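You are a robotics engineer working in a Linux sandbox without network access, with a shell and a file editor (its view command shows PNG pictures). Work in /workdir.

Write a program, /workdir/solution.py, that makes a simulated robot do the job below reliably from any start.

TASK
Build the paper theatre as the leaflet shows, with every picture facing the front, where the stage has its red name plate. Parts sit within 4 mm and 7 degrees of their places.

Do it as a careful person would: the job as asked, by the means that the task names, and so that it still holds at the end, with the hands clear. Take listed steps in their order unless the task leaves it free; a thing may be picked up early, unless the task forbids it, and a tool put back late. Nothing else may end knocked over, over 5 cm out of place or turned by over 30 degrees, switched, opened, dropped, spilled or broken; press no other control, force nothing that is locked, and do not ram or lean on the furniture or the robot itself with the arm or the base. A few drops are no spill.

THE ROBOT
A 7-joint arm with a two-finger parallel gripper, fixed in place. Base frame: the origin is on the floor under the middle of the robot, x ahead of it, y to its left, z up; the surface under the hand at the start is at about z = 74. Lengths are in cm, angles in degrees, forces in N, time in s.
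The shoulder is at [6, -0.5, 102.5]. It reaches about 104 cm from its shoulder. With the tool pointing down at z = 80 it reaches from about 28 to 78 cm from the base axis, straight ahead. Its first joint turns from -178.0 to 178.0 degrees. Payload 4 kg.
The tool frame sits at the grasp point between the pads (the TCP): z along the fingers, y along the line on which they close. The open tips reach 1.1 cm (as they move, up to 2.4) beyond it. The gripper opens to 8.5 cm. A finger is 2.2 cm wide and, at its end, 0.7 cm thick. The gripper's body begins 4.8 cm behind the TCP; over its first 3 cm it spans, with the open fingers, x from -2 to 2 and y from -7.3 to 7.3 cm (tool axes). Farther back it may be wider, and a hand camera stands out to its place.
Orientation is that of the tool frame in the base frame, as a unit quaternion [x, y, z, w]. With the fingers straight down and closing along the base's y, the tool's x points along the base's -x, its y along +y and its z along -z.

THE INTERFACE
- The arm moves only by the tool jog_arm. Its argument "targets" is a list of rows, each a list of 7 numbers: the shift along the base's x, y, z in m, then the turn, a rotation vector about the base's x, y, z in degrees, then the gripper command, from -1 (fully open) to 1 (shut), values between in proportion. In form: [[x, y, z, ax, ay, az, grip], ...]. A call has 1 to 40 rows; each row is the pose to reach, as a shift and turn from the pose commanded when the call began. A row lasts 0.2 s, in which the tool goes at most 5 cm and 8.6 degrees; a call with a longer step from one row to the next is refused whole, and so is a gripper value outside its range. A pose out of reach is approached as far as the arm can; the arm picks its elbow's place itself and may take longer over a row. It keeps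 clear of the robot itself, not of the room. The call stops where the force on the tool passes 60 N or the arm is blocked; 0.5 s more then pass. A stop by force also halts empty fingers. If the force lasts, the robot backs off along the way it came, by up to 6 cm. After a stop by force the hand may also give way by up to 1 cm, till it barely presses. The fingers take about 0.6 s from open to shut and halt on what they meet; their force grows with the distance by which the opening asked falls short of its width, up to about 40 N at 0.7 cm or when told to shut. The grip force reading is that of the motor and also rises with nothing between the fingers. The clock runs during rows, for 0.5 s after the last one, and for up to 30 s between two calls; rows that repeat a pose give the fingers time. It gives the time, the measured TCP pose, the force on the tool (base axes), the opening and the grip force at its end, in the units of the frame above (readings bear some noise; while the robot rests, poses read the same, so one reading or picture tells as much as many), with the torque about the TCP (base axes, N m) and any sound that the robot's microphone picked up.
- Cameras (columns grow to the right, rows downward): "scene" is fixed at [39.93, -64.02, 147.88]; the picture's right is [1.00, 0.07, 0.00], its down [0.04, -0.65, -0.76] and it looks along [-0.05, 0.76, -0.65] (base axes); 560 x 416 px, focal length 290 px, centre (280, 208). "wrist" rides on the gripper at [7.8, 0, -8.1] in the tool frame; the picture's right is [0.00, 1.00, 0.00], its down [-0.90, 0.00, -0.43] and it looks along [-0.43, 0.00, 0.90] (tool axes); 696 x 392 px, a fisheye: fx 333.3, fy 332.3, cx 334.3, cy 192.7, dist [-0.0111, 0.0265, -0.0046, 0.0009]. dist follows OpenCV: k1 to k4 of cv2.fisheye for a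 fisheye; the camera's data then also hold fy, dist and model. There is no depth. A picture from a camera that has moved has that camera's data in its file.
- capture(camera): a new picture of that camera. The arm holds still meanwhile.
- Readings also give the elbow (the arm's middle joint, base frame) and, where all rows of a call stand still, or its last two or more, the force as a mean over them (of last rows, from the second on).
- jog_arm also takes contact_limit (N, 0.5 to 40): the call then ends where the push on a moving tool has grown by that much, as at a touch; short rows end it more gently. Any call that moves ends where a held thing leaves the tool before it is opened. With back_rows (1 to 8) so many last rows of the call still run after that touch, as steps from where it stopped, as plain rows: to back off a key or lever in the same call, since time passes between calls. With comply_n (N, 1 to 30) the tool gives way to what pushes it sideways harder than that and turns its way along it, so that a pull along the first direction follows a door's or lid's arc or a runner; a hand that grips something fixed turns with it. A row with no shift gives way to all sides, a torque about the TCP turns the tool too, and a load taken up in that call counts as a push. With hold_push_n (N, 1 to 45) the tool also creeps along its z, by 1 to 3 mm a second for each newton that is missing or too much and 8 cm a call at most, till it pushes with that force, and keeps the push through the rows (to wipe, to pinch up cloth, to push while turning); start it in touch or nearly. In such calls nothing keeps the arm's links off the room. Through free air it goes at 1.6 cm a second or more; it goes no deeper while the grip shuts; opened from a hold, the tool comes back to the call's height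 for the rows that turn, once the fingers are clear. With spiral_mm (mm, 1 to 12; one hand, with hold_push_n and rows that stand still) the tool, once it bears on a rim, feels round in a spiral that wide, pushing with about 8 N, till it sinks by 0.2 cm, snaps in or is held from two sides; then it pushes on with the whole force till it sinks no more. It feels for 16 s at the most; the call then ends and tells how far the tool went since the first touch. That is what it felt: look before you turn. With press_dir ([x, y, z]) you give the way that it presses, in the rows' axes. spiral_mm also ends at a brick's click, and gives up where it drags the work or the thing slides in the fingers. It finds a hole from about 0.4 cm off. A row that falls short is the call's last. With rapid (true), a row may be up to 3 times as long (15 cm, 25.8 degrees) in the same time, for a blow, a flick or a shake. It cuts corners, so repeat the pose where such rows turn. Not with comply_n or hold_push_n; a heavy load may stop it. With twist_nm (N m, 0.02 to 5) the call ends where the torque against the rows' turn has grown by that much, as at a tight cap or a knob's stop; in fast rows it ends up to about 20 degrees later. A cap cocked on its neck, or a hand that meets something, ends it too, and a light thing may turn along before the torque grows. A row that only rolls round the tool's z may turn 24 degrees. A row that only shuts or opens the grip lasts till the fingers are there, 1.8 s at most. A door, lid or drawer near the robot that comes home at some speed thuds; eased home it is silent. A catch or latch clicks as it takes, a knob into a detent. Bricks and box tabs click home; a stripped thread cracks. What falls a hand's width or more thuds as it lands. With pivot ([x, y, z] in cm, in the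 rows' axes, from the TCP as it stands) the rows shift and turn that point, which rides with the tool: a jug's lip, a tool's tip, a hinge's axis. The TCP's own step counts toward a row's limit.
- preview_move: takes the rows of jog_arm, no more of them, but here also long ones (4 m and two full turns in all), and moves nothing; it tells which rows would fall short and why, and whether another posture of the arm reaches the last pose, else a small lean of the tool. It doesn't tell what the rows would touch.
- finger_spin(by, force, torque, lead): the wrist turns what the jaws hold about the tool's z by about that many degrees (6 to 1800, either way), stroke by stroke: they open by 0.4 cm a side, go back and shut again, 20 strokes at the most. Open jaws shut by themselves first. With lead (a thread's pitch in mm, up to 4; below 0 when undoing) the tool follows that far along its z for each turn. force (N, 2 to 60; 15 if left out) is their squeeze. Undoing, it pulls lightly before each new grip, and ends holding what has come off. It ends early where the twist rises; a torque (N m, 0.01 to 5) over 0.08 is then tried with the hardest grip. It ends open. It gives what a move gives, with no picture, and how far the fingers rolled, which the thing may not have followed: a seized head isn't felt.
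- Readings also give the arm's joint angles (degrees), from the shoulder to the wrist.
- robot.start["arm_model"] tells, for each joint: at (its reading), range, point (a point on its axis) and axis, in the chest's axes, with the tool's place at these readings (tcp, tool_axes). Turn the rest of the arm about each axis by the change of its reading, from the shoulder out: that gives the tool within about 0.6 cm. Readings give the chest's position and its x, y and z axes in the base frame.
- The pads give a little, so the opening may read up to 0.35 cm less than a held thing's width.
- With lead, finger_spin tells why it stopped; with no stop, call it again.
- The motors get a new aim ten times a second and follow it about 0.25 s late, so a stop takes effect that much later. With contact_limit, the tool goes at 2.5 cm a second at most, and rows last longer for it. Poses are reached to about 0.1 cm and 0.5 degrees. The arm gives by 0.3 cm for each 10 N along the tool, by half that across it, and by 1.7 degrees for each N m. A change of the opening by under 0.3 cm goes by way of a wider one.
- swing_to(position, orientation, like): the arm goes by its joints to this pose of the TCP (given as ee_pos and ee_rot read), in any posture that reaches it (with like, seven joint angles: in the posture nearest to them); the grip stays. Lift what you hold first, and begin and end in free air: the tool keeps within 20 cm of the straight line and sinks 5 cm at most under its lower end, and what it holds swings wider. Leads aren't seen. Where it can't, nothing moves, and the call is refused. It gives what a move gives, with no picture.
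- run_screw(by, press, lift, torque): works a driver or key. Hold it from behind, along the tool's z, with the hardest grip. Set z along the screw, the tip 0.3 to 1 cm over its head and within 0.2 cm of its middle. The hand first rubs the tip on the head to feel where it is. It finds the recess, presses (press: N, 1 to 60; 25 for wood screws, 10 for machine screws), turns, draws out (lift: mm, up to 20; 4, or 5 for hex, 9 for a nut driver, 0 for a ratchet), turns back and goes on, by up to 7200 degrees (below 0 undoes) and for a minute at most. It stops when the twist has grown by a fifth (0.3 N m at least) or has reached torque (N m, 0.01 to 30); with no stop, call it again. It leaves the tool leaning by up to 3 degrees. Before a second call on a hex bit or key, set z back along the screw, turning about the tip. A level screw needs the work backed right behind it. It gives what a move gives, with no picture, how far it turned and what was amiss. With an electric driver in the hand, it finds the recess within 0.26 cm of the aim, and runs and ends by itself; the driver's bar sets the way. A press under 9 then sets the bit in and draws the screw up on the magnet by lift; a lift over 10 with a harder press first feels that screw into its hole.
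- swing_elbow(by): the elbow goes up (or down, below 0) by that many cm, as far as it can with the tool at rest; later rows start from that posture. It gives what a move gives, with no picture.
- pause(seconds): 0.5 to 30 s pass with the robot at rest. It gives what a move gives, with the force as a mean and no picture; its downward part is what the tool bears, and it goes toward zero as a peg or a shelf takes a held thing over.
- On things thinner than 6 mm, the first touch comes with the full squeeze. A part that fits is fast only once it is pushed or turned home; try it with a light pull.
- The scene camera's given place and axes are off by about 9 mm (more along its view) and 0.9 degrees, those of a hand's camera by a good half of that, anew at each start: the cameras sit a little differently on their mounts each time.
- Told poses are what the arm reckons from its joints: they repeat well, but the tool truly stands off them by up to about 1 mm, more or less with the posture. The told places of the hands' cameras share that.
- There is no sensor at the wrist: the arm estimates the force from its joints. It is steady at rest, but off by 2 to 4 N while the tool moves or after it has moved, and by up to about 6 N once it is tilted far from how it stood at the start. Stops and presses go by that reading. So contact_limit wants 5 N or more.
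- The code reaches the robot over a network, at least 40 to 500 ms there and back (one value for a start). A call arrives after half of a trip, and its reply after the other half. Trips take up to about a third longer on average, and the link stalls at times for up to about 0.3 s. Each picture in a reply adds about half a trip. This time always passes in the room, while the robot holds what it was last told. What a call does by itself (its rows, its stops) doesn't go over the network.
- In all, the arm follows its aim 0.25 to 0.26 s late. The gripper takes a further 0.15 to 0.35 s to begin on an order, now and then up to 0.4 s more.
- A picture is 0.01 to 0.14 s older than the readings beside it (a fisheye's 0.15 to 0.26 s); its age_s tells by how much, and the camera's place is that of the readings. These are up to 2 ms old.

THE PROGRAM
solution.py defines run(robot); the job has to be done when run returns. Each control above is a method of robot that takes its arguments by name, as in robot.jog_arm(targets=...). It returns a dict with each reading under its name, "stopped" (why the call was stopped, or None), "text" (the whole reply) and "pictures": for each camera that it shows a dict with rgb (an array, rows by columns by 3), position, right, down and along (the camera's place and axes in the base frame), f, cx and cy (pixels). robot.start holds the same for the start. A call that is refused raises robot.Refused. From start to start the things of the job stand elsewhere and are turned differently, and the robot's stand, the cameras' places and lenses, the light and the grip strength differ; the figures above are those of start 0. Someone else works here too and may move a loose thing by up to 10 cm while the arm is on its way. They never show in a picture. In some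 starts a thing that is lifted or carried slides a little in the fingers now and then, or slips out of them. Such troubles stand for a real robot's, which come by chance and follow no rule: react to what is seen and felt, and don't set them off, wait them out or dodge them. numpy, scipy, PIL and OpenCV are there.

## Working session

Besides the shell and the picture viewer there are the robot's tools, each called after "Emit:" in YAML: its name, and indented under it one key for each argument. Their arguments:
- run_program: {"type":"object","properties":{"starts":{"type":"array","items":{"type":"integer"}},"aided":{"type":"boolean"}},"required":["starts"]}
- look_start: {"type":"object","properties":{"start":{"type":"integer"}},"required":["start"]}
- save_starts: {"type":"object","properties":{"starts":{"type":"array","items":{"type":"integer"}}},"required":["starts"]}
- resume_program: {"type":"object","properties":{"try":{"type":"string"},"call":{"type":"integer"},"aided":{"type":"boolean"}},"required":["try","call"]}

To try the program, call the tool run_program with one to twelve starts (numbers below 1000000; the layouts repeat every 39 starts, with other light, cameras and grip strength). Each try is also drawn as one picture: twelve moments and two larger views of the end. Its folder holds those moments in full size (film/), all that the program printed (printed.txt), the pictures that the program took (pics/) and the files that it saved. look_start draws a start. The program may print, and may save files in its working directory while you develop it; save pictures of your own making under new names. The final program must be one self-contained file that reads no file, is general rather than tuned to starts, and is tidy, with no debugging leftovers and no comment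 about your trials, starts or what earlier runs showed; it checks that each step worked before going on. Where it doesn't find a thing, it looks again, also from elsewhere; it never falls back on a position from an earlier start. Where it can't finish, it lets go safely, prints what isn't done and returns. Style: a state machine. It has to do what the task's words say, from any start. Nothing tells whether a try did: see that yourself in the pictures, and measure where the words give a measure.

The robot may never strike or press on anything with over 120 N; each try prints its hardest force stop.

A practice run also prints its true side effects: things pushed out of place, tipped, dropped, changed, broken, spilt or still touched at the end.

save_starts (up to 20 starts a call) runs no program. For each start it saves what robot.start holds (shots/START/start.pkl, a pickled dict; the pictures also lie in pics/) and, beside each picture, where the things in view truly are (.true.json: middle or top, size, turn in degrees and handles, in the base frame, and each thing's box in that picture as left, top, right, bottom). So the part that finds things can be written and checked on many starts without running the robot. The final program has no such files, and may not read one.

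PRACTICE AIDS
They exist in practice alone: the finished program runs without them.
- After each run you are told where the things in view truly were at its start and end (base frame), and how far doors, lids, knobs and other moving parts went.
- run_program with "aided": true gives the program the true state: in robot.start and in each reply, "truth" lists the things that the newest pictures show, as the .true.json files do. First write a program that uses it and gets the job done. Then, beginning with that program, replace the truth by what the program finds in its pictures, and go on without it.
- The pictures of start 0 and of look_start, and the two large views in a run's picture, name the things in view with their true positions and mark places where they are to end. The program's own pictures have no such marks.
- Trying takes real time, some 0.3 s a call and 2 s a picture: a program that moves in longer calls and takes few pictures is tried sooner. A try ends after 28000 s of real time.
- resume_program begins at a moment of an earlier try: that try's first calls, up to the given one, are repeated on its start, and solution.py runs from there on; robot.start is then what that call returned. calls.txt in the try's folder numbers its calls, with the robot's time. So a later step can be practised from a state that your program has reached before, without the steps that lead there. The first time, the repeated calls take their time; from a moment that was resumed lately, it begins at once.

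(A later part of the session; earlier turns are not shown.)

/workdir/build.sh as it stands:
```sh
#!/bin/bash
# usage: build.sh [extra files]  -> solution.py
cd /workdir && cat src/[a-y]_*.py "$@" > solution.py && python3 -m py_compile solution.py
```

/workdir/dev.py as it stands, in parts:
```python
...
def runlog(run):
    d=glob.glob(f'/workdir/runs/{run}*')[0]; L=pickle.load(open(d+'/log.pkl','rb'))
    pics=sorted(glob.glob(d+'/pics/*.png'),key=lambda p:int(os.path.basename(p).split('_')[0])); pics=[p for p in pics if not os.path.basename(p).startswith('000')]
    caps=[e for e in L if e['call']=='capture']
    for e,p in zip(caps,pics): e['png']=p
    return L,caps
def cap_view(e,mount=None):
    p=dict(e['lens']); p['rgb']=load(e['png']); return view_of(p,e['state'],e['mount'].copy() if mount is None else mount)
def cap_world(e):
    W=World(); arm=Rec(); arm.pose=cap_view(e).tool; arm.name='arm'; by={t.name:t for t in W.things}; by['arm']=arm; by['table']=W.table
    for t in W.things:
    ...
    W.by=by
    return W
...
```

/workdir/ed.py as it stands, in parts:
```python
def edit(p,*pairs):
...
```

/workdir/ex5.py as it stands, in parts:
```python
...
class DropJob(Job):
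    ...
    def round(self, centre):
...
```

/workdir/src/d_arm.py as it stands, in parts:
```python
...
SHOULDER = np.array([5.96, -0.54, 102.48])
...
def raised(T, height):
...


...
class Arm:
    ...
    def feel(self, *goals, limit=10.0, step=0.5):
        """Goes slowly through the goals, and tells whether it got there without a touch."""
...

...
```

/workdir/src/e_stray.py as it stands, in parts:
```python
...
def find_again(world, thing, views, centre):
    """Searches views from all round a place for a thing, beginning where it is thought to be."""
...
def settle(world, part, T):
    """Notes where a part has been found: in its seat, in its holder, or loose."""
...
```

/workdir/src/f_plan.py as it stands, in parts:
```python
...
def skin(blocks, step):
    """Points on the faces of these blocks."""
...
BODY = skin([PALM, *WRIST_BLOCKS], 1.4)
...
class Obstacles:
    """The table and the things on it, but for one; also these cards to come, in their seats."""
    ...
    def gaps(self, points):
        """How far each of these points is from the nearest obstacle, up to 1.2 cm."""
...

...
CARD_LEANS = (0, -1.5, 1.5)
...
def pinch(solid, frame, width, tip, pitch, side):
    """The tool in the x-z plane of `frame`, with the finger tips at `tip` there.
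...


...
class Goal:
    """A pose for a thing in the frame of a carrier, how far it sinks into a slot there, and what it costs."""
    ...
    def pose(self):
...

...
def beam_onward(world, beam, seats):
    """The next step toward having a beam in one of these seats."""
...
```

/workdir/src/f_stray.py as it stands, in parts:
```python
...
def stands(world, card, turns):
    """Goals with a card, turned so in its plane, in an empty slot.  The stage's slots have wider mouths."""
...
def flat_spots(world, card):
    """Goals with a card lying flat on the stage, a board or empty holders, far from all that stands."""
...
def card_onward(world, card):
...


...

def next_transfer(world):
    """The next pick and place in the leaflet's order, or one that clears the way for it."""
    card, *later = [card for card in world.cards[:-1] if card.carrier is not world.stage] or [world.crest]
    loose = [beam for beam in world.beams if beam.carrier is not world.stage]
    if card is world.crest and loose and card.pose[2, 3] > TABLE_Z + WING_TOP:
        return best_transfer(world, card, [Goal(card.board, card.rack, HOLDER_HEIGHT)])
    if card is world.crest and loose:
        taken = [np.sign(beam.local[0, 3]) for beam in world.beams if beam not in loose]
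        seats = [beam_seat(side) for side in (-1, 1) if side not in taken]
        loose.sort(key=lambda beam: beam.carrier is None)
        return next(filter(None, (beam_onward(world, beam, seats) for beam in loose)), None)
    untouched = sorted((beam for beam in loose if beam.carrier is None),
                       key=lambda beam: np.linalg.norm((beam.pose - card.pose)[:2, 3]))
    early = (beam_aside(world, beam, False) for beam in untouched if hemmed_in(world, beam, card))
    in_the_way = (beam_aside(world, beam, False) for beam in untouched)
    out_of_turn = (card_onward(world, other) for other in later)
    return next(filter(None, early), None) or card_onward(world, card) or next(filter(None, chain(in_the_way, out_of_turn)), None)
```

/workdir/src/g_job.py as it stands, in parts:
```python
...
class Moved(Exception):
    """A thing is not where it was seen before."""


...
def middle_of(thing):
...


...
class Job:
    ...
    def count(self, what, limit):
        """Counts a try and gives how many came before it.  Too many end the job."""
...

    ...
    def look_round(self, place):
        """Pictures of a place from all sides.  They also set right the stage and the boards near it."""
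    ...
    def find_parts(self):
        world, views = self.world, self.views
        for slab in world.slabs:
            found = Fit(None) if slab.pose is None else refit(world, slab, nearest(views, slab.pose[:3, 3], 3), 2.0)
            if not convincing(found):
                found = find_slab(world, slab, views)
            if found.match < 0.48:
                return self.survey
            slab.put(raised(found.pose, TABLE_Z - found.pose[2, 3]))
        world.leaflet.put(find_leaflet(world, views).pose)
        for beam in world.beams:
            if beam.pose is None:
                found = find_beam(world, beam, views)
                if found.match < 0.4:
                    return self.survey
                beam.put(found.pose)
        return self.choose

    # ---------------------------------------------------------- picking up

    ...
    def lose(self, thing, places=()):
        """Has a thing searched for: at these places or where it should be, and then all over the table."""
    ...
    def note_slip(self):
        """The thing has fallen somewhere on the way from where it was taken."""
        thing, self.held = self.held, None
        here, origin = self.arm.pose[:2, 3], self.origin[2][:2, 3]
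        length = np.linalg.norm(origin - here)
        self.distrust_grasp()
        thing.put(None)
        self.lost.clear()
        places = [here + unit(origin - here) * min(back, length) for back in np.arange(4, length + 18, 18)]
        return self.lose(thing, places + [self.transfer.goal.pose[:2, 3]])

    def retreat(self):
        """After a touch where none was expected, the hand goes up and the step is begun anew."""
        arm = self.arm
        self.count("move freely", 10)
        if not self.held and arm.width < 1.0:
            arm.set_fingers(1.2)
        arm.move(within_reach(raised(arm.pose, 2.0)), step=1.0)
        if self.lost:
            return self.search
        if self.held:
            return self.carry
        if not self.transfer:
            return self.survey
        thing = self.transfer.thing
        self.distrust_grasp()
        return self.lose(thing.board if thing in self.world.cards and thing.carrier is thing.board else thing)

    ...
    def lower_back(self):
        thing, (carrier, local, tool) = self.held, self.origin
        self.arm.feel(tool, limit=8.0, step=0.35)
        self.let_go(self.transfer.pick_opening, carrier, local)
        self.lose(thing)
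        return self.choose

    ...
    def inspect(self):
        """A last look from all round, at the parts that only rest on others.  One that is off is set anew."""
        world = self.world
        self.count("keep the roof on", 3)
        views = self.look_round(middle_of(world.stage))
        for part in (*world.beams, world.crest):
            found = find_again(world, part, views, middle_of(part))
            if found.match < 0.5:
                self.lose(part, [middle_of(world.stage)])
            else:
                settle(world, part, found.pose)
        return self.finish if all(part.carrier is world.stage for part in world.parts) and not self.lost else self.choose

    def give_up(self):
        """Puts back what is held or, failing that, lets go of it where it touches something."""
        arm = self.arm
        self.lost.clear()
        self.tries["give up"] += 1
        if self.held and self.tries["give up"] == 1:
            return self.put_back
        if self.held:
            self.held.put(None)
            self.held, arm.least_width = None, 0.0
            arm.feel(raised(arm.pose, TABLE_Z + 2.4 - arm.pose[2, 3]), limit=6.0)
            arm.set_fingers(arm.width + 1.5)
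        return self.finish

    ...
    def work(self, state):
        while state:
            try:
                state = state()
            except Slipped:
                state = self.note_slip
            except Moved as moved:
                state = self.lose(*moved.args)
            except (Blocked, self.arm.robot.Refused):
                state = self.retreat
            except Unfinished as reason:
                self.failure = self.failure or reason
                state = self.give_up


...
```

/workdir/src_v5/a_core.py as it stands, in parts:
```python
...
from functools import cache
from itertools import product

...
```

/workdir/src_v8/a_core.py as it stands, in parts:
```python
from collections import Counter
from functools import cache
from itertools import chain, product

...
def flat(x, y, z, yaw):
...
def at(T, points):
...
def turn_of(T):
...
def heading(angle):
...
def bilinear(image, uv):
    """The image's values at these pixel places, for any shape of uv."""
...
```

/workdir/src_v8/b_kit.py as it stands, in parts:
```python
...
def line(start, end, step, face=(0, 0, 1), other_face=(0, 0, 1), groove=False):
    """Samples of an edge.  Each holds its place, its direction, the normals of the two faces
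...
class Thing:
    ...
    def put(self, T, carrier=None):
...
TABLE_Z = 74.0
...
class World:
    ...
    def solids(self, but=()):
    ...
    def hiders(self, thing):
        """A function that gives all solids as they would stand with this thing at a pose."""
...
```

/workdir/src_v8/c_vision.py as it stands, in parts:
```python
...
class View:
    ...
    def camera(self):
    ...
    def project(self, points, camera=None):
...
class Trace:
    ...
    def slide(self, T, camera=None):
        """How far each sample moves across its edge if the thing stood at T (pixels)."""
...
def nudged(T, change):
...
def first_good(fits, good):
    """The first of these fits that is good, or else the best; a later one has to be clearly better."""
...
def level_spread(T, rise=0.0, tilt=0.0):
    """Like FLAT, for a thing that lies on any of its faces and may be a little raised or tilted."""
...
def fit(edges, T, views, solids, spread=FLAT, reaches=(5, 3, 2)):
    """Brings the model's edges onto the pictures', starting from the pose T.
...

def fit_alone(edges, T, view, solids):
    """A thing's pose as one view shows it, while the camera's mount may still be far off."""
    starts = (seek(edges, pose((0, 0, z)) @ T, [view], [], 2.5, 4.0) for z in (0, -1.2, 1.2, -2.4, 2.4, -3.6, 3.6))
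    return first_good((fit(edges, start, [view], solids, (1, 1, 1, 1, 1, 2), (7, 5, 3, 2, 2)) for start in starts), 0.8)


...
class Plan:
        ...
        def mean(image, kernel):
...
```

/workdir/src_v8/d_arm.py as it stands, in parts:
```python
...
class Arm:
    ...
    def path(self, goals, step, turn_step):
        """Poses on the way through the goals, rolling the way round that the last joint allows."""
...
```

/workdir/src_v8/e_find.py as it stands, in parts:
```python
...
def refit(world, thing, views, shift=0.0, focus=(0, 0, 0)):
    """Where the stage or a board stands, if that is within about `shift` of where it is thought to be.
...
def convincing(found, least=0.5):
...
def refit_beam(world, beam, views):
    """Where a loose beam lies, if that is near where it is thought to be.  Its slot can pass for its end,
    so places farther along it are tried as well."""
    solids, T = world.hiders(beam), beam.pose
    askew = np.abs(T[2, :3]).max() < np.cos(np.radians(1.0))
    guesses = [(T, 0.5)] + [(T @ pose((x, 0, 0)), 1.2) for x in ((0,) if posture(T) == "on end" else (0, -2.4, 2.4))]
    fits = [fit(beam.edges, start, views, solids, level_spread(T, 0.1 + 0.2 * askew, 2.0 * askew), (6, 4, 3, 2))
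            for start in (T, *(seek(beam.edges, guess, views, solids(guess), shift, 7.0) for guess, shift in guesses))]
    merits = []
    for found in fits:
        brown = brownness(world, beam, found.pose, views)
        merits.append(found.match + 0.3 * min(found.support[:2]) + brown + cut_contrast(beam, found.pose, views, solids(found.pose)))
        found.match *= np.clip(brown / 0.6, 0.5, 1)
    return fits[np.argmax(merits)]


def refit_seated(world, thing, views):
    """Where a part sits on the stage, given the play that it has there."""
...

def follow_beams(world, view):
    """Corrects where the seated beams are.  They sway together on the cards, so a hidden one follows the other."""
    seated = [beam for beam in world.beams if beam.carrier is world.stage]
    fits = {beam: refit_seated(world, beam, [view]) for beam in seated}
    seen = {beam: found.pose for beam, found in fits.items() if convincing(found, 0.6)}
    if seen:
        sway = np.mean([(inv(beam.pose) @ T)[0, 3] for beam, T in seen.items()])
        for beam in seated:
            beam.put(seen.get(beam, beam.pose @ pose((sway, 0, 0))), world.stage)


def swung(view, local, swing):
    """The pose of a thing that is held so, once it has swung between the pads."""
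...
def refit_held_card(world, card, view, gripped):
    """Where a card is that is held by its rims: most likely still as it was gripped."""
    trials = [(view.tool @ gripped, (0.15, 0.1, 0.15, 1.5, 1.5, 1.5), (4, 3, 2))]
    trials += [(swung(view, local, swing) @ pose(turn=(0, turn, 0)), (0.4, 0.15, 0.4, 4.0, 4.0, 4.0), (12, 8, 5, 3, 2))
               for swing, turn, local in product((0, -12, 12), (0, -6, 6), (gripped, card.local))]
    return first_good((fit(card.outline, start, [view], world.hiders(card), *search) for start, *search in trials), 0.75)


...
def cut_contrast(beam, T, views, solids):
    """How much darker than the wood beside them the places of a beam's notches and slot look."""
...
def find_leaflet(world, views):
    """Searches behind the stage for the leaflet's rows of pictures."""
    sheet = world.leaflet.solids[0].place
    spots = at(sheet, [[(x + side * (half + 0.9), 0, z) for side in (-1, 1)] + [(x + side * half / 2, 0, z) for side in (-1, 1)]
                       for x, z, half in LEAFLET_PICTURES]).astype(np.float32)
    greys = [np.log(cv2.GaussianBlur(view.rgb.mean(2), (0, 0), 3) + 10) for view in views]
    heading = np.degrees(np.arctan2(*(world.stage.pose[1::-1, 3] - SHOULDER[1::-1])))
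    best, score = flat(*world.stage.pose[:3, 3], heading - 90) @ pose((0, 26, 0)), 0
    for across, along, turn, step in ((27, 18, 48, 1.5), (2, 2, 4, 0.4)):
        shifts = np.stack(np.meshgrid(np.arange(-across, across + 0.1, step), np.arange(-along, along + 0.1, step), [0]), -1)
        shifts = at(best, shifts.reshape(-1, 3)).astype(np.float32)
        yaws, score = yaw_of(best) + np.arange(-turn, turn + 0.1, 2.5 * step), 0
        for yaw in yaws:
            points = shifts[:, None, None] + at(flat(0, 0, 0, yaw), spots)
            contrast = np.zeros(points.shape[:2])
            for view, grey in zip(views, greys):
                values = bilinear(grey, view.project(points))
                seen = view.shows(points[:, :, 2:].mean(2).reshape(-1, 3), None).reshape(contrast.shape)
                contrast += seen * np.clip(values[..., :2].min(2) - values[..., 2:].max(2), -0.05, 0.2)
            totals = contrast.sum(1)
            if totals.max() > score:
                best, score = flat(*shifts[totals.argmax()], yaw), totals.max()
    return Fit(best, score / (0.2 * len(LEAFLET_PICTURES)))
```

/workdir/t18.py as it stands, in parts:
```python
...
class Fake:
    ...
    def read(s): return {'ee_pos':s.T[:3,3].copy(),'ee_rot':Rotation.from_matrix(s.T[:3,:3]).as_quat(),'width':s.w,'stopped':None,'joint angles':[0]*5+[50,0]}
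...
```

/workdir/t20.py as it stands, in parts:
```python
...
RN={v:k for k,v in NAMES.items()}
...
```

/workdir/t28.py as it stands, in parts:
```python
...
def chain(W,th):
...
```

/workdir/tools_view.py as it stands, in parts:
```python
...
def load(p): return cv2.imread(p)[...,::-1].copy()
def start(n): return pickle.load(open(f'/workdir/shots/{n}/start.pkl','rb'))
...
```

```bash
cd /workdir && export OMP_NUM_THREADS=1 OPENBLAS_NUM_THREADS=1 && cat runs/040_start187/printed.txt; cat > t73.py <<'E'
from t20 import *
for run in sys.argv[1:]:
    L,C=runlog(run); last={}
    for e in C:
        for t in e['truth'] or []:
            if t['name'].split()[0] in ('fountain','armchair','flower','dancer','garden'):
                k=t['name']; c=np.array(t['centre'])
                if k not in last or np.linalg.norm(c-last[k])>0.15:
                    if e['n']>140: print(run,e['n'],e['tag'],k,t['centre'],t.get('tilt'))
                    last[k]=c
E
python3 t73.py 040_start187 037_start187 038_start187 | head -50
```

```text
{seat  c0}sOK
The theatre is built.
clock 490.5 cpu 63 calls 83
040_start187 173 search fountain figure [55.1, 10.7, 79.0] 12
040_start187 173 search armchair figure [51.9, 13.7, 79.0] 27
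040_start187 173 search flower urn figure [52.3, 7.3, 78.4] 2
040_start187 173 search dancer figure [49.1, 9.5, 79.2] 0
040_start187 173 search garden backdrop [55.1, 10.4, 82.3] 27
040_start187 222 lift armchair figure [51.9, 13.3, 78.9] 19
040_start187 222 lift garden backdrop [55.1, 10.4, 84.3] 28
040_start187 224 carry garden backdrop [57.7, 10.5, 97.0] 0
040_start187 226 align garden backdrop [57.6, 10.4, 86.1] 0
040_start187 228 align garden backdrop [57.7, 10.4, 83.8] 0
040_start187 230 align garden backdrop [57.7, 10.4, 83.4] 0
040_start187 238 search garden backdrop [57.7, 10.5, 81.6] 0
037_start187 144 verify dancer figure [49.2, 9.6, 79.2] 0
037_start187 153 lift garden backdrop [66.2, -16.0, 83.2] 0
037_start187 158 search garden backdrop [63.9, -0.9, 76.2] 74
038_start187 158 search fountain figure [54.9, 10.2, 78.7] 0
038_start187 158 search armchair figure [51.9, 12.4, 78.4] 0
038_start187 158 search flower urn figure [52.4, 7.3, 78.4] 0
038_start187 158 search dancer figure [49.2, 9.6, 79.2] 0
038_start187 158 search garden backdrop [63.9, -0.9, 76.2] 74
```

```bash
cd /workdir && export OMP_NUM_THREADS=1 OPENBLAS_NUM_THREADS=1 && cat > t74.py <<'E'
from t20 import *
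Z={'fountain':78.7,'armchair':78.4,'flower':78.4,'dancer':79.2,'footlight':77.1,'garden':81.6,'tree':81.4,'column':81.4,'stage':81.6}
for d in sorted(glob.glob('/workdir/runs/*')):
    run=os.path.basename(d)
    if run<'016' or not os.path.exists(d+'/log.pkl'): continue
    L=pickle.load(open(d+'/log.pkl','rb')); out={}
    for e in L:
        if e['call']!='capture' or not e.get('truth') or 'stage' not in e['belief'] or e['belief']['stage'][0] is None: continue
        S=e['belief']['stage'][0]
        for name,(loc,c) in e['belief'].items():
            if c!='stage' or 'beam' in name or name=='crest' or name==e['thing']: continue
            tn=RN.get(name) or name.split()[1]+' wing'; p=(S@loc)[:2,3]
            ts=[t for t in e['truth'] if t['name']==tn and np.linalg.norm(np.array(t['centre'][:2])-p)<2.5]
            for t in ts:
                bad=(t.get('tilt') or 0)>5 or t['centre'][2]>Z[tn.split()[0]]+0.25
                if bad: out.setdefault(name,[]).append((e['n'],e['tag'],t.get('tilt'),round(t['centre'][2]-Z[tn.split()[0]],1)))
    for k,v in out.items(): print(run,k,len(v),v[0],v[-1],'of',L[-1]['n'])
E
timeout 500 python3 t74.py
```

```text
026_start126 armchair 1 (169, 'lift', 6, 1.4) (169, 'lift', 6, 1.4) of 198
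028_start161 arch 2 (570, 'align', 2, 0.4) (572, 'align', 3, 0.5) of 636
035_start181 arch 31 (617, 'carry', 10, 1.3) (698, 'search', 10, 1.3) of 720
040_start187 fountain 31 (173, 'search', 12, 0.3) (248, 'search', 11, 0.3) of 251
040_start187 armchair 31 (173, 'search', 27, 0.6) (248, 'search', 19, 0.5) of 251
```

```bash
cd /workdir && export OMP_NUM_THREADS=1 OPENBLAS_NUM_THREADS=1 && cat rings.py; cat > t75.py <<'E'
from rings import *
k=int(sys.argv[1]); rows=[]
runs=[os.path.basename(d) for p in ('040_*','037_*','035_start181','034_start17[0-3]') for d in sorted(glob.glob('/workdir/runs/'+p))]
for run in runs[k::2]:
    L,C=runlog(run); rings=[]; cur=[]
    for e in C:
        if e['tag'] in('search','inspect') and (not cur or e['n']-cur[-1]['n']<=3) and len(cur)<6: cur.append(e)
        else:
            if len(cur)==6: rings.append(cur)
            cur=[e] if e['tag'] in('search','inspect') else []
    if len(cur)==6: rings.append(cur)
    for R in rings:
        W=cap_world(R[-1]); V=[cap_view(e) for e in R]; place=np.mean([v.camera[:2,3] for v in V],0)
        if np.linalg.norm(place-W.stage.pose[:2,3])>11: continue
        if R[-1]['lost']:
            th=W.by[R[-1]['lost'][0]]
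            if th.carrier is not W.stage: continue
        f=refit(W,W.stage,V,1.0)
        if convincing(f): W.stage.put(f.pose)
        out=[]
        for c in W.cards[:-1]:
            if c.carrier is W.stage:
                f=refit_seated(W,c,V); out.append('%s %.2f/%d'%(c.name[0]+c.name.split()[-1][:2],f.match,f.count))
        print(run[:3],run[9:],R[0]['n'],R[0]['tag'][:3],' '.join(out),flush=True)
E
(timeout 200 python3 t75.py 0 > v/p1.txt 2>&1 & timeout 200 python3 t75.py 1 > v/p2.txt 2>&1; wait); cat v/p1.txt v/p2.txt | cut -c1-220
```

```text
# all rings of search pictures in the logs, with the triangulated edges cached
from t20 import *
from drops import cases
def all_rings(pats):
    for pat in pats:
        for d in sorted(glob.glob('/workdir/runs/'+pat)):
            run=os.path.basename(d)
            if not os.path.exists(d+'/log.pkl'): continue
            L,C=runlog(run); S=[e for e in C if e['tag']=='search' and e.get('lost')]
            while len(S)>=6:
                R,S=S[:6],S[6:]
                if R[0]['lost'][0] in ('stage','figure board','scenery board') or R[-1]['truth'] is None: continue
                yield run,R[0]['lost'][0],R
def ring_scene(R,name):
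    W=cap_world(R[-1]); V=[cap_view(e) for e in R]; place=np.mean([v.camera[:2,3] for v in V],0)
    for slab in W.slabs:
        if np.linalg.norm(middle_of(slab)-place)<30:
            f=refit(W,slab,V,1.0)
            if convincing(f): slab.put(f.pose)
    th=W.by[name]; th.put(None); return W,V,th,place
def truths(R,name):
    nm=RN.get(name) or ('roof beam' if 'beam' in name else name.split()[1]+' wing')
    return [t for e in R for t in e['truth'] if t['name']==nm]
if __name__=='__main__':
    out={}
    for run,name,R in list(all_rings(sys.argv[2:]))[int(sys.argv[1])::2]:
        W,V,th,place=ring_scene(R,name); out[run,R[0]['n']]=stray_edges(W,V,place,22.0)
    pickle.dump(out,open('v/edges%s.pkl'%sys.argv[1],'wb')); print(len(out))
040 187 238 sea ffo 0.23/62 aar 0.25/92 fur 0.19/106 ffo 0.23/130 dda 0.20/208 bba 0.16/351
037 184 116 sea ffo 0.85/107 aar 0.73/96
037 184 258 sea ffo 0.83/125 aar 0.77/111 fur 0.81/135 ffo 0.84/216 dda 0.75/192
037 184 524 ins ffo 0.70/97 aar 0.82/40 fur 0.76/57 ffo 0.87/149 dda 0.73/126 bba 0.88/296 ltr 0.71/230 rtr 0.69/154 rco 0.67/118 aar 0.69/457
037 186 653 sea ffo 0.81/95 aar 0.70/97 fur 0.77/123 ffo 0.93/176 dda 0.75/196 bba 0.88/186 rtr 0.82/197 lco 0.74/246 rco 0.75/242 aar 0.79/601
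037 186 773 ins ffo 0.70/100 aar 0.81/51 fur 0.81/60 ffo 0.81/141 dda 0.77/128 bba 0.83/283 rtr 0.66/204 lco 0.80/139 rco 0.72/104 aar 0.81/425
037 188 113 sea ffo 0.54/142
037 188 147 sea ffo 0.71/142
037 188 579 ins ffo 0.68/64 aar 0.61/113 fur 0.56/147 ffo 0.95/130 dda 0.74/217 bba 0.75/220 ltr 0.71/160 rtr 0.69/165 lco 0.70/207 rco 0.62/198 aar 0.75/317
034 170 401 ins ffo 0.69/116 aar 0.85/39 fur 0.90/48 ffo 0.83/138 dda 0.81/126 bba 0.89/290 ltr 0.79/200 rtr 0.68/198 lco 0.75/94 rco 0.77/94 aar 0.62/425
037 183 146 sea ffo 0.94/92 aar 0.72/95 fur 0.78/119 ffo 0.89/164
037 183 605 sea ffo 0.66/87 aar 0.69/96 fur 0.74/120 ffo 0.77/162 dda 0.69/221 bba 0.76/411 ltr 0.76/125 lco 0.60/126 rco 0.69/236
037 183 713 ins ffo 0.53/115 aar 0.94/39 fur 0.79/60 ffo 0.77/176 dda 0.68/132 bba 0.78/325 ltr 0.66/195 lco 0.68/98 rco 0.68/116 aar 0.75/435
037 185 557 sea ffo 0.69/76 aar 0.67/86 fur 0.69/108 ffo 0.88/158 dda 0.70/154 bba 0.78/172 rtr 0.72/200 rco 0.62/164 aar 0.71/406
037 185 572 ins ffo 0.60/102 aar 0.84/54 fur 0.74/65 ffo 0.80/171 dda 0.78/131 bba 0.76/332 rtr 0.61/193 rco 0.63/98 aar 0.73/444
035 181 385 sea ffo 0.81/93 aar 0.85/96 fur 0.86/90 ffo 0.90/191 dda 0.77/221 bba 0.80/370 ltr 0.70/147 rtr 0.77/260 lco 0.72/134 rco 0.83/198
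034 171 451 ins ffo 0.69/62 aar 0.62/114 fur 0.71/147 ffo 0.93/139 dda 0.79/200 bba 0.88/223 ltr 0.76/151 rtr 0.71/160 lco 0.76/202 rco 0.73/203 aar 0.73/323
034 173 439 ins ffo 0.66/86 aar 0.82/52 fur 0.79/62 ffo 0.78/139 dda 0.76/132 bba 0.91/284 ltr 0.84/146 rtr 0.69/181 lco 0.80/127 rco 0.75/127 aar 0.80/426
```

```bash
cd /workdir && grep -n "def runlog" -A22 dev.py; grep -n "def cap_view" -A8 dev.py; ls runs/040_start187/pics | head -12; ls runs/040_start187/pics | wc -l;  ls runs/040_start187/pics | tail -3; grep -c capture runs/040_start187/calls.txt
```

```text
67:def runlog(run):
68-    d=glob.glob(f'/workdir/runs/{run}*')[0]; L=pickle.load(open(d+'/log.pkl','rb'))
69-    pics=sorted(glob.glob(d+'/pics/*.png'),key=lambda p:int(os.path.basename(p).split('_')[0])); pics=[p for p in pics if not os.path.basename(p).startswith('000')]
70-    caps=[e for e in L if e['call']=='capture']
71-    for e,p in zip(caps,pics): e['png']=p
72-    return L,caps
73-def cap_view(e,mount=None):
74-    p=dict(e['lens']); p['rgb']=load(e['png']); return view_of(p,e['state'],e['mount'].copy() if mount is None else mount)
75-def cap_world(e):
76-    W=World(); arm=Rec(); arm.pose=cap_view(e).tool; arm.name='arm'; by={t.name:t for t in W.things}; by['arm']=arm; by['table']=W.table
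77-    for t in W.things:
78-        t.local,c=e['belief'][t.name]; t.carrier=by[c] if c else None
79-    W.by=by
80-    return W
81-def label(im,t):
82-    im=im.copy(); cv2.putText(im,t,(5,18),0,.6,(255,0,0),2); return im
73:def cap_view(e,mount=None):
74-    p=dict(e['lens']); p['rgb']=load(e['png']); return view_of(p,e['state'],e['mount'].copy() if mount is None else mount)
75-def cap_world(e):
76-    W=World(); arm=Rec(); arm.pose=cap_view(e).tool; arm.name='arm'; by={t.name:t for t in W.things}; by['arm']=arm; by['table']=W.table
77-    for t in W.things:
78-        t.local,c=e['belief'][t.name]; t.carrier=by[c] if c else None
79-    W.by=by
80-    return W
81-def label(im,t):
198_wrist.json
198_wrist.png
204_wrist.json
204_wrist.png
206_wrist.json
206_wrist.png
208_wrist.json
208_wrist.png
210_wrist.json
210_wrist.png
212_wrist.json
212_wrist.png
64
283_wrist.png
286_wrist.json
286_wrist.png
92
```

```bash
cd /workdir && export OMP_NUM_THREADS=1 OPENBLAS_NUM_THREADS=1 && sed -i 's/    for e,p in zip(caps,pics): e\[.png.\]=p/    for e,p in zip(caps,pics[-len(caps):] if len(pics)==len(caps)+1 else pics): e["png"]=p/' dev.py && cat > t76.py <<'E'
from rings import *
import time
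L,C=runlog('040_start187'); R=[e for e in C if e['n']>=238][:6]; W=cap_world(R[-1]); V=[cap_view(e) for e in R]
f=refit(W,W.stage,V,1.0); W.stage.put(f.pose); print(f.match)
for c in W.cards[:6]:
    f=refit_seated(W,c,V); print(c.name,'%.2f'%f.match,f.count,[(t['centre'],t.get('tilt')) for t in R[-1]['truth'] if t['name']==RN.get(c.name)])
    if f.match<0.5:
        t=time.time(); f=find_again(W,c,V,middle_of(c)); settle(W,c,f.pose); print('  again %.2f'%f.match,at(f.pose,c.solids[0].corners).mean(0).round(1),np.degrees(np.arccos(f.pose[2,2])).round(),c.carrier.name,'%.0fs'%(time.time()-t))
for c in W.cards[:6]:
    if c.carrier is W.table:
        tr=card_onward(W,c); print(c.name,tr and (type(tr.grasp).__name__,tr.grasp.on_rim,tr.goal.final,tr.cost))
E
timeout 200 python3 t76.py
```

```text
(no output)
```

```bash
cd /workdir; export OMP_NUM_THREADS=1 OPENBLAS_NUM_THREADS=1; sed -i 's/^import time/import time,functools; print=functools.partial(print,flush=True)/' t76.py; (time timeout 100 python3 t76.py; echo rc $?) 2>&1 | tail -20; free -m | head -2; ps aux --sort=-%cpu | head -4 | cut -c1-150
```

```text
0.7677160729633438
fountain 0.32 52 [([55.0, 10.7, 79.0], 11)]
  again 0.36 [62.9 -3.5 76. ] 99.0 table 15s
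armchair 0.30 92 [([51.9, 13.3, 78.9], 19)]
  again 0.71 [52.  13.4 78.7] 14.0 table 0s
flower urn 0.67 123 [([52.4, 7.3, 78.4], 0)]
footlights 0.93 130 [([43.6, 9.0, 77.1], 0)]
dancer 0.72 200 [([49.1, 9.5, 79.2], 0)]
backdrop 0.89 350 [([57.7, 10.5, 81.6], 0)]

real	1m40.011s
user	1m37.004s
sys	0m3.315s
rc 124
               total        used        free      shared  buff/cache   available
Mem:            3984         342        3424          13         458        3642
USER       PID %CPU %MEM    VSZ   RSS TTY      STAT START   TIME COMMAND
root         1  0.3  0.3  66884 14520 ?        S<Ll Dec23   3:50 /process_api --firecracker-init --addr 0.0.0.0:2024 --max-ws-buffer-size 32768 --bloc
root     10017  0.2  0.0      0     0 ?        I    Dec23   0:23 [kdamond.0]
```

```bash
cd /workdir && cp -r src src_v9 && cat ed.py && export OMP_NUM_THREADS=1 OPENBLAS_NUM_THREADS=1 && ./build.sh && python3 - <<'E'
import ast,re,collections,pickle,glob,numpy as np
s=open('solution.py').read(); t=ast.parse(s)
names=collections.Counter(re.findall(r'[A-Za-z_]\w*',s))
defs=set()
for n in ast.walk(t):
    if isinstance(n,(ast.FunctionDef,ast.ClassDef)): defs.add(n.name)
    elif isinstance(n,ast.Name) and isinstance(n.ctx,ast.Store): defs.add(n.id)
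    elif isinstance(n,ast.Attribute) and isinstance(n.ctx,ast.Store): defs.add(n.attr)
    elif isinstance(n,ast.alias): defs.add(n.name)
print('once',[d for d in defs if names[d]<2])
for f in ast.walk(t):
    if isinstance(f,ast.FunctionDef):
        st={n.id for n in ast.walk(f) if isinstance(n,ast.Name) and isinstance(n.ctx,ast.Store)}|{a.arg for a in f.args.args}
        ld={n.id for n in ast.walk(f) if isinstance(n,ast.Name) and isinstance(n.ctx,ast.Load)}
        u=st-ld-{'_','self'}
        if u: print(f.name,'unused',u)
loads={n.attr for n in ast.walk(t) if isinstance(n,ast.Attribute) and isinstance(n.ctx,ast.Load)}
print('attrs',{n.attr for n in ast.walk(t) if isinstance(n,ast.Attribute) and isinstance(n.ctx,ast.Store)}-loads)
print('long',[(i+1,len(l)) for i,l in enumerate(s.split('\n')) if len(l)>120])
c=[pickle.load(open(p,'rb')) for p in glob.glob('shots/*/start.pkl')]
k=[k for k in c[0] if 'chest' in k]; print(k,len(c)); 
for key in k: print(key,np.ptp([x[key] for x in c],axis=0))
print(np.ptp([x['arm_model']['joints'][1]['point'] for x in c],axis=0) if 'joints' in c[0]['arm_model'] else c[0]['arm_model'].keys())
E
```

```text
def edit(p,*pairs):
    p='/workdir/src/'+p; s=open(p).read()
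    for a,b in pairs:
        if isinstance(a,tuple): a=s[s.index(a[0]):s.index(a[1],s.index(a[0]))]
        assert s.count(a)==1,(p,a,s.count(a))
        s=s.replace(a,b)
    open(p,'w').write(s)
once ['run', 'numpy']
attrs set()
long [(297, 122), (327, 124), (329, 121), (416, 126), (644, 122), (887, 128), (972, 133), (1023, 121), (1122, 128), (1128, 125), (1155, 121), (1228, 139), (1308, 131), (1382, 128), (1404, 121), (1419, 135), (1421, 121), (1480, 131), (1514, 125), (1600, 138), (1657, 124), (1684, 121), (1762, 121), (1765, 126), (1793, 125), (1842, 122), (1847, 130), (1877, 130), (1907, 122), (1914, 123), (2042, 122), (2429, 121)]
['chest position', 'chest axes'] 40
chest position [0.04 0.06 0.06]
chest axes [[0.     0.0004 0.    ]
 [0.0004 0.     0.    ]
 [0.     0.     0.    ]]
dict_keys(['at', 'range', 'point', 'axis', 'slides', 'tcp', 'tool_axes'])
```

```bash
cd /workdir && awk 'length>120 {print FILENAME":"FNR": "$0}' src/*.py
```

```text
src/b_kit.py:232:         self.groove = line((x - length / 2 + 0.2, y, top - 0.12), (x + length / 2 - 0.2, y, top - 0.12), 0.4, groove=True)
src/b_kit.py:262:     grooves = [line((x, y * side, z * (top - 0.3)), (x, y * side, z * (top - depth + 0.1)), 0.1, (0, y, 0), (0, y, 0), True)
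src/b_kit.py:264:     grooves += [line((x, 0.2 - side, z * (top - 0.1)), (x, side - 0.2, z * (top - 0.1)), 0.1, (0, 0, z), (0, 0, z), True)
src/b_kit.py:351:     blocks = [((-1.1, 1.1), (half, half + 0.7), (tip - 1.2, tip)), ((-1.1, 1.1), (half, half + 1.25), (tip - 4.6, tip - 0.9))]
src/c_vision.py:226:                 rows[:, 6:12] = np.array([trace.slide(place, nudged(view.camera, step)) - now for step in steps]).T / 0.02
src/d_arm.py:164:             rows = [[*((T[:3, 3] - origin[:3, 3]) / 100).tolist(), *turn_of(T @ inv(origin)).tolist(), self.grip] for T in part]
src/e_find.py:46:         merits.append(found.match + 0.3 * min(found.support[:2]) + brown + cut_contrast(beam, found.pose, views, solids(found.pose)))
src/e_find.py:97:     return first_good((fit(card.outline, start, [view], world.hiders(card), *search) for start, *search in trials), 0.75)
src/e_find.py:196:     spots = at(sheet, [[(x + side * (half + 0.9), 0, z) for side in (-1, 1)] + [(x + side * half / 2, 0, z) for side in (-1, 1)]
src/e_find.py:202:         shifts = np.stack(np.meshgrid(np.arange(-across, across + 0.1, step), np.arange(-along, along + 0.1, step), [0]), -1)
src/e_stray.py:14:             unlike = np.minimum(unlike, np.linalg.norm(hues - np.median(bilinear(hues, view.project(spots)), 0), axis=2))
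src/e_stray.py:87:     ahead, behind = (along_edges(np.stack([points + step * directions, directions], 1), points, directions, 0.2) for step in (0.45, -0.45))
src/e_stray.py:167:     depth = np.minimum(Obstacles(world, thing).gaps(np.maximum(places, (-np.inf, -np.inf, TABLE_Z + 0.4))), places[:, 2] - TABLE_Z)
src/e_stray.py:241:     return (np.abs(moves.mean(0)[:2]) < play).all() and np.abs(moves[:, 2]).max() < 0.35 and np.linalg.norm(turn_of(offset)) < 6
src/f_plan.py:11:         grid = np.stack(np.meshgrid(*(np.linspace(a, b, int((b - a) / step) + 2) for a, b in ranges)), -1).reshape(-1, 3)
src/f_plan.py:26:     cores = [((x[0] + 0.35, x[1] - 0.35), (y[0] + 0.35 - slack / 2, y[1] - 0.349), (z[0] + 0.35, z[1] - 0.35)) for x, y, z in pads[:2]]
src/f_plan.py:28:     parts = skin(pads, 0.6), inner, inner * (1, -1, 1), skin([block for block in blocks if block not in pads], 1.2), BODY
src/f_plan.py:87:         self.entry, *self.arc = (tool @ pose((0, 0, far), (slant - left, 0, 0)) @ pose((0, 0, tips - bite / 2 - far), (left, 0, 0))
src/f_plan.py:121:                     grasps += [Scoop(card, tool, cost + 1.5 + abs(slant) / 8, slant, bite) for slant in slants if bite < 2.8]
src/f_plan.py:207:     for length, height, angle in product((1.5, 3, 4.5, 6.5, 8.5, 11), (2.0, 0.5) if at_first.min() > -0.3 else (2.0,), range(0, 360, 30)):
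src/f_plan.py:264:     return [Goal(world.stage, card.seat @ pose(turn=(lean, 0, 0)), card.seat_depth, abs(lean), True) for lean in CARD_LEANS]
src/f_plan.py:291:     obstacles, spots = Obstacles(world, beam, [card for card in world.cards[:-1] if card.carrier is not world.stage]), []
src/f_stray.py:33:                     cost = (1.5 + 20 * slant + 0.3 / (half * cell + 0.1) + (0 if beyond else max(40 - abs(pitch), 0) / 3)
src/f_stray.py:36:                     tools = [pinch(solid, centred, width, (ticks[row] - middle, height), pitch, side)[0] for side in (0, 180)]
src/f_stray.py:64:             goals.append(Goal(carrier, local, slot.depth, (0.0 if carrier is world.stage else 3.0) + (2.0 if turn else 0.0)))
src/f_stray.py:113:     for regrips, stops in enumerate((stands(world, card, (0,)), stands(world, card, (90, -90)), flat_spots(world, card))):
src/f_stray.py:118:         goals += [Goal(stop.carrier, raised(stop.local, drop), stop.depth, stop.cost + outlying(stop) + REGRIP + rest.cost + drop)
src/f_stray.py:148:     return next(filter(None, early), None) or card_onward(world, card) or next(filter(None, chain(in_the_way, out_of_turn)), None)
src/g_job.py:30:            [camera_pose(round_shoulder(46, angle, 126), angle - 180, 25 * heading(angle)) for angle in (62, 36, 10, -18)]]
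src/g_job.py:37: RIM_AIMS = [(0, 0), (0, 0), (0, -0.06), (0, 0.06), (0, -0.12), (0, 0.12), (0.2, 0), (-0.2, 0), (0, -0.2), (0, 0.2), (0, 0)]
src/g_job.py:165:                 if len(close) == 4 and all(fit_alone(edges, stage.pose, view, solids).match < 0.55 for view in close[2:]):
src/g_job.py:552:         return self.finish if all(part.carrier is world.stage for part in world.parts) and not self.lost else self.choose
```

```bash
cd /workdir && cat > ed5.py <<'E'
from ed import edit
edit('a_core.py',('from collections import Counter\n','''"""Builds the paper theatre: eleven cards in the stage's slots, two roof beams on them, and the crest on the beams.

The wrist camera is calibrated on the stage.  Each thing is then found by fitting the edges of its model to the
pictures, is looked at again before it is touched, and is checked by touch and by sight once it is in place.
A part that slips, or that someone has moved, is searched for and taken up again.

The state machine is the class Job, at the end.  Its main way is

    survey > calibrate_camera > find_parts > choose
    choose > approach > grip > lift > carry > align > insert > release > verify > choose
    choose > inspect > finish

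and mishaps lead through note_miss, note_slip, retreat, search, put_back or give_up.
"""

from collections import Counter
'''))
edit('b_kit.py',
('''        self.groove = line((x - length / 2 + 0.2, y, top - 0.12), (x + length / 2 - 0.2, y, top - 0.12), 0.4, groove=True)
''','''        half = length / 2 - 0.2
        self.groove = line((x - half, y, top - 0.12), (x + half, y, top - 0.12), 0.4, groove=True)
'''),
('''    grooves = [line((x, y * side, z * (top - 0.3)), (x, y * side, z * (top - depth + 0.1)), 0.1, (0, y, 0), (0, y, 0), True)
               for x, z, depth in cuts for y in (-1, 1)]
    grooves += [line((x, 0.2 - side, z * (top - 0.1)), (x, side - 0.2, z * (top - 0.1)), 0.1, (0, 0, z), (0, 0, z), True)
                for x, z, depth in cuts]
''','''    grooves = [line((x, y * side, z * (top - 0.3)), (x, y * side, z * (top - depth + 0.1)), 0.1,
                    (0, y, 0), (0, y, 0), groove=True) for x, z, depth in cuts for y in (-1, 1)]
    grooves += [line((x, 0.2 - side, z * (top - 0.1)), (x, side - 0.2, z * (top - 0.1)), 0.1,
                     (0, 0, z), (0, 0, z), groove=True) for x, z, _ in cuts]
'''),
('''(tip - 1.2, tip)), ((-1.1, 1.1), (half, half + 1.25)''','''(tip - 1.2, tip)),
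              ((-1.1, 1.1), (half, half + 1.25)'''))
edit('c_vision.py',
('''                rows[:, 6:12] = np.array([trace.slide(place, nudged(view.camera, step)) - now for step in steps]).T / 0.02
''','''                cameras = [nudged(view.camera, step) for step in steps]
                rows[:, 6:12] = np.array([trace.slide(place, camera) - now for camera in cameras]).T / 0.02
'''),
('''def fit_alone(edges, T, view, solids):
''','''def fit_alone(edges, T, view, solids):
'''))
edit('d_arm.py',('''.tolist(), self.grip] for T in part]''','''.tolist(), self.grip]
                    for T in part]'''))
edit('e_find.py',
('''        merits.append(found.match + 0.3 * min(found.support[:2]) + brown + cut_contrast(beam, found.pose, views, solids(found.pose)))
''','''        cuts = cut_contrast(beam, found.pose, views, solids(found.pose))
        merits.append(found.match + 0.3 * min(found.support[:2]) + brown + cuts)
'''),
('''    return first_good((fit(card.outline, start, [view], world.hiders(card), *search) for start, *search in trials), 0.75)
''','''    solids = world.hiders(card)
    return first_good((fit(card.outline, start, [view], solids, *search) for start, *search in starts), 0.75)
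'''),
('''    trials = [(view.tool''','''    starts = [(view.tool'''),
('''    trials += [(swung(view, local, swing) @ pose(turn=(0, turn, 0)), (0.4, 0.15, 0.4, 4.0, 4.0, 4.0), (12, 8, 5, 3, 2))
''','''    starts += [(swung(view, local, swing) @ pose(turn=(0, turn, 0)), (0.4, 0.15, 0.4, 4.0, 4.0, 4.0), (12, 8, 5, 3, 2))
'''),
('''[[(x + side * (half + 0.9), 0, z) for side in (-1, 1)] + [(x + side * half / 2, 0, z) for side in (-1, 1)]
''','''[[(x + offset, 0, z) for offset in (-half - 0.9, half + 0.9, -half / 2, half / 2)]
'''),
('''        shifts = np.stack(np.meshgrid(np.arange(-across, across + 0.1, step), np.arange(-along, along + 0.1, step), [0]), -1)
''','''        shifts = np.stack(np.meshgrid(*(np.arange(-span, span + 0.1, step) for span in (across, along)), [0]), -1)
'''),
('''    heading = np.degrees(np.arctan2(*(world.stage.pose[1::-1, 3] - SHOULDER[1::-1])))
    best, score = flat(*world.stage.pose[:3, 3], heading - 90) @ pose((0, 26, 0)), 0
''','''    outward = np.degrees(np.arctan2(*(world.stage.pose[1::-1, 3] - SHOULDER[1::-1])))
    best, score = flat(*world.stage.pose[:3, 3], outward - 90) @ pose((0, 26, 0)), 0
'''),
('''def follow_beams(world, view):''','''def askew(world, card, views):
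    """Whether the views show the place of a seated card well, but not the card in it."""
    found = refit_seated(world, card, views)
    return found.count > 30 and found.match < 0.4


def follow_beams(world, view):'''),
('''    askew = np.abs(T[2, :3]).max() < np.cos(np.radians(1.0))
''','''    tilted = np.abs(T[2, :3]).max() < np.cos(np.radians(1.0))
'''),
('level_spread(T, 0.1 + 0.2 * askew, 2.0 * askew)','level_spread(T, 0.1 + 0.2 * tilted, 2.0 * tilted)'))
edit('e_stray.py',
('''            unlike = np.minimum(unlike, np.linalg.norm(hues - np.median(bilinear(hues, view.project(spots)), 0), axis=2))
''','''            wood = np.median(bilinear(hues, view.project(spots)), 0)
            unlike = np.minimum(unlike, np.linalg.norm(hues - wood, axis=2))
'''),
('''points, directions, 0.2) for step in (0.45, -0.45))''','''points, directions, 0.2)
                     for step in (0.45, -0.45))'''),
('''    depth = np.minimum(Obstacles(world, thing).gaps(np.maximum(places, (-np.inf, -np.inf, TABLE_Z + 0.4))), places[:, 2] - TABLE_Z)
''','''    off_table = np.maximum(places, (-np.inf, -np.inf, TABLE_Z + 0.4))
    depth = np.minimum(Obstacles(world, thing).gaps(off_table), places[:, 2] - TABLE_Z)
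'''),
('''    return (np.abs(moves.mean(0)[:2]) < play).all() and np.abs(moves[:, 2]).max() < 0.35 and np.linalg.norm(turn_of(offset)) < 6
''','''    return ((np.abs(moves.mean(0)[:2]) < play).all() and np.abs(moves[:, 2]).max() < 0.35
            and np.linalg.norm(turn_of(offset)) < 6)
'''))
edit('f_plan.py',
('''        grid = np.stack(np.meshgrid(*(np.linspace(a, b, int((b - a) / step) + 2) for a, b in ranges)), -1).reshape(-1, 3)
''','''        ticks = [np.linspace(a, b, int((b - a) / step) + 2) for a, b in ranges]
        grid = np.stack(np.meshgrid(*ticks), -1).reshape(-1, 3)
'''),
('''(z[0] + 0.35, z[1] - 0.35)) for x, y, z in pads[:2]]
    inner = skin(cores, 0.6)
    parts = skin(pads, 0.6), inner, inner * (1, -1, 1), skin([block for block in blocks if block not in pads], 1.2), BODY
''','''(z[0] + 0.35, z[1] - 0.35))
             for x, y, z in pads[:2]]
    inner, links = skin(cores, 0.6), skin([block for block in blocks if block not in pads], 1.2)
    parts = skin(pads, 0.6), inner, inner * (1, -1, 1), links, BODY
'''),
('''        self.entry, *self.arc = (tool @ pose((0, 0, far), (slant - left, 0, 0)) @ pose((0, 0, tips - bite / 2 - far), (left, 0, 0))
                                 @ pose((0, 0, bite / 2 * heading(left)[0] - tips)) for left in (slant, slant / 2, 0))
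''','''        self.entry, *self.arc = (tool @ pose((0, 0, far), (slant - left, 0, 0))
                                 @ pose((0, 0, tips - bite / 2 - far), (left, 0, 0))
                                 @ pose((0, 0, bite / 2 * heading(left)[0] - tips)) for left in (slant, slant / 2, 0))
'''),
('''slant, bite) for slant in slants if bite < 2.8]''','''slant, bite)
                               for slant in slants if bite < 2.8]'''),
('''    for length, height, angle in product((1.5, 3, 4.5, 6.5, 8.5, 11), (2.0, 0.5) if at_first.min() > -0.3 else (2.0,), range(0, 360, 30)):
''','''    heights = (2.0, 0.5) if at_first.min() > -0.3 else (2.0,)
    for length, height, angle in product((1.5, 3, 4.5, 6.5, 8.5, 11), heights, range(0, 360, 30)):
'''),
('''card.seat_depth, abs(lean), True) for lean in CARD_LEANS]''','''card.seat_depth, abs(lean), final=True)
            for lean in CARD_LEANS]'''),
('''    obstacles, spots = Obstacles(world, beam, [card for card in world.cards[:-1] if card.carrier is not world.stage]), []
''','''    to_come = [card for card in world.cards[:-1] if card.carrier is not world.stage]
    obstacles, spots = Obstacles(world, beam, to_come), []
'''))
edit('f_stray.py',
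('''                    cost = (1.5 + 20 * slant + 0.3 / (half * cell + 0.1) + (0 if beyond else max(40 - abs(pitch), 0) / 3)
                            + max(width - 5.0, 0) + 0.1 * np.hypot(ticks[row] - centre[0], ends.mean() - centre[1]))
                    centred = frame @ pose((0, ends.mean(), 0))
                    tools = [pinch(solid, centred, width, (ticks[row] - middle, height), pitch, side)[0] for side in (0, 180)]
''','''                    poor_bite = 0.3 / (half * cell + 0.1) + (0 if beyond else max(40 - abs(pitch), 0) / 3)
                    cost = (1.5 + 20 * slant + poor_bite + max(width - 5.0, 0)
                            + 0.1 * np.hypot(ticks[row] - centre[0], ends.mean() - centre[1]))
                    centred, tip = frame @ pose((0, ends.mean(), 0)), (ticks[row] - middle, height)
                    tools = [pinch(solid, centred, width, tip, pitch, side)[0] for side in (0, 180)]
'''),
('''            goals.append(Goal(carrier, local, slot.depth, (0.0 if carrier is world.stage else 3.0) + (2.0 if turn else 0.0)))
''','''            cost = (0.0 if carrier is world.stage else 3.0) + (2.0 if turn else 0.0)
            goals.append(Goal(carrier, local, slot.depth, cost))
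'''),
('''    for regrips, stops in enumerate((stands(world, card, (0,)), stands(world, card, (90, -90)), flat_spots(world, card))):
''','''    layers = stands(world, card, (0,)), stands(world, card, (90, -90)), flat_spots(world, card)
    for regrips, stops in enumerate(layers):
'''),
('''raised(stop.local, drop), stop.depth, stop.cost + outlying(stop)''','''raised(stop.local, drop), stop.depth,
                       stop.cost + outlying(stop)'''),
('''    return next(filter(None, early), None) or card_onward(world, card) or next(filter(None, chain(in_the_way, out_of_turn)), None)
''','''    return first_of(early) or card_onward(world, card) or first_of(in_the_way) or first_of(out_of_turn)
'''),
('''        return next(filter(None, (beam_onward(world, beam, seats) for beam in loose)), None)
''','''        return first_of(beam_onward(world, beam, seats) for beam in loose)
'''),
('''def next_transfer(world):''','''def first_of(transfers):
    return next(filter(None, transfers), None)


def next_transfer(world):'''))
edit('a_core.py',('from itertools import chain, product','from itertools import product'))
edit('g_job.py',
('''angle - 180, 25 * heading(angle)) for angle in (62, 36, 10, -18)]]''','''angle - 180, 25 * heading(angle))
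            for angle in (62, 36, 10, -18)]]'''),
('''(0, 0.12), (0.2, 0), (-0.2, 0), (0, -0.2), (0, 0.2), (0, 0)]''','''(0, 0.12), (0.2, 0), (-0.2, 0), (0, -0.2), (0, 0.2),
            (0, 0)]'''),
('''                if len(close) == 4 and all(fit_alone(edges, stage.pose, view, solids).match < 0.55 for view in close[2:]):
                    return self.survey
''','''            if len(close) == 4 and all(fit_alone(edges, stage.pose, view, solids).match < 0.55 for view in close[2:]):
                return self.survey
'''),
(('''        """A last look from all round, at the parts that only rest''','''    def give_up'''),'''        """A last look from all round.  A beam or the crest that is off is set anew; the cards are shut in by now."""
        world = self.world
        self.count("keep the roof on", 3)
        views = self.look_round(middle_of(world.stage))
        for part in (*world.beams, world.crest):
            found = find_again(world, part, views, middle_of(part))
            if found.match < 0.5:
                self.lose(part, [middle_of(world.stage)])
            else:
                settle(world, part, found.pose)
        if self.lost or any(part.carrier is not world.stage for part in world.parts):
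            print("The roof does not sit right.")
            return self.choose
        for card in [card for card in world.cards[:-1] if askew(world, card, views)]:
            card.put(card.pose, world.table)
            self.failure = "a card under the roof looks askew"
        return self.finish

'''),
('''        length = np.linalg.norm(origin - here)
''','''        length = np.linalg.norm(origin - here)
        print(f"The {thing.name} has slipped out of the fingers.")
'''),
('''        self.count("move freely", 10)
''','''        self.count("move freely", 10)
        print("A move was stopped; backing off.")
'''),
('''                return self.choose
        return self.lose(thing)
''','''                return self.choose
        raise Moved(thing)
'''),
('''        self.arm.feel(tool, limit=8.0, step=0.35)
''','''        print(f"Putting the {thing.name} back, to take it anew.")
        self.arm.feel(tool, limit=8.0, step=0.35)
'''),
('''                state = self.lose(*moved.args)
''','''                print(f"The {moved.thing.name} is not where it was expected.")
                state = self.lose(moved.thing)
'''),
('''    """A thing is not where it was seen before."""
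''','''    """A thing is not where it was expected."""

    def __init__(self, thing):
        super().__init__(thing.name)
        self.thing = thing
'''))
E
python3 ed5.py && ./build.sh && awk 'length>120 {print FILENAME":"FNR": "$0}' src/*.py; grep -n "chain\|trial" solution.py; grep -n "#" solution.py | grep -v "# ----" | cut -c1-170
```

```text
27:# A pose is a 4 x 4 matrix.  Lengths are in cm, angles in degrees.
214:# Stage, boards and cards share their axes: x to the right as seen from the front, y to the
215:# back, z up.  A card's origin is the middle of its tab's lower edge.  A beam's origin is its
216:# middle, and its x runs from the end with the crest's slot to the far end.
283:# In the leaflet's order: name, outline, board, place on the board, length of its holder,
284:# place on the stage, and the middle and length of each of its slots there.
1961:# Where to aim at one try after another: along a slot and across it.
1969:# A card's way into a slot's mouth: across it, and over its rim.  One that is held by its rims goes in straight.
```

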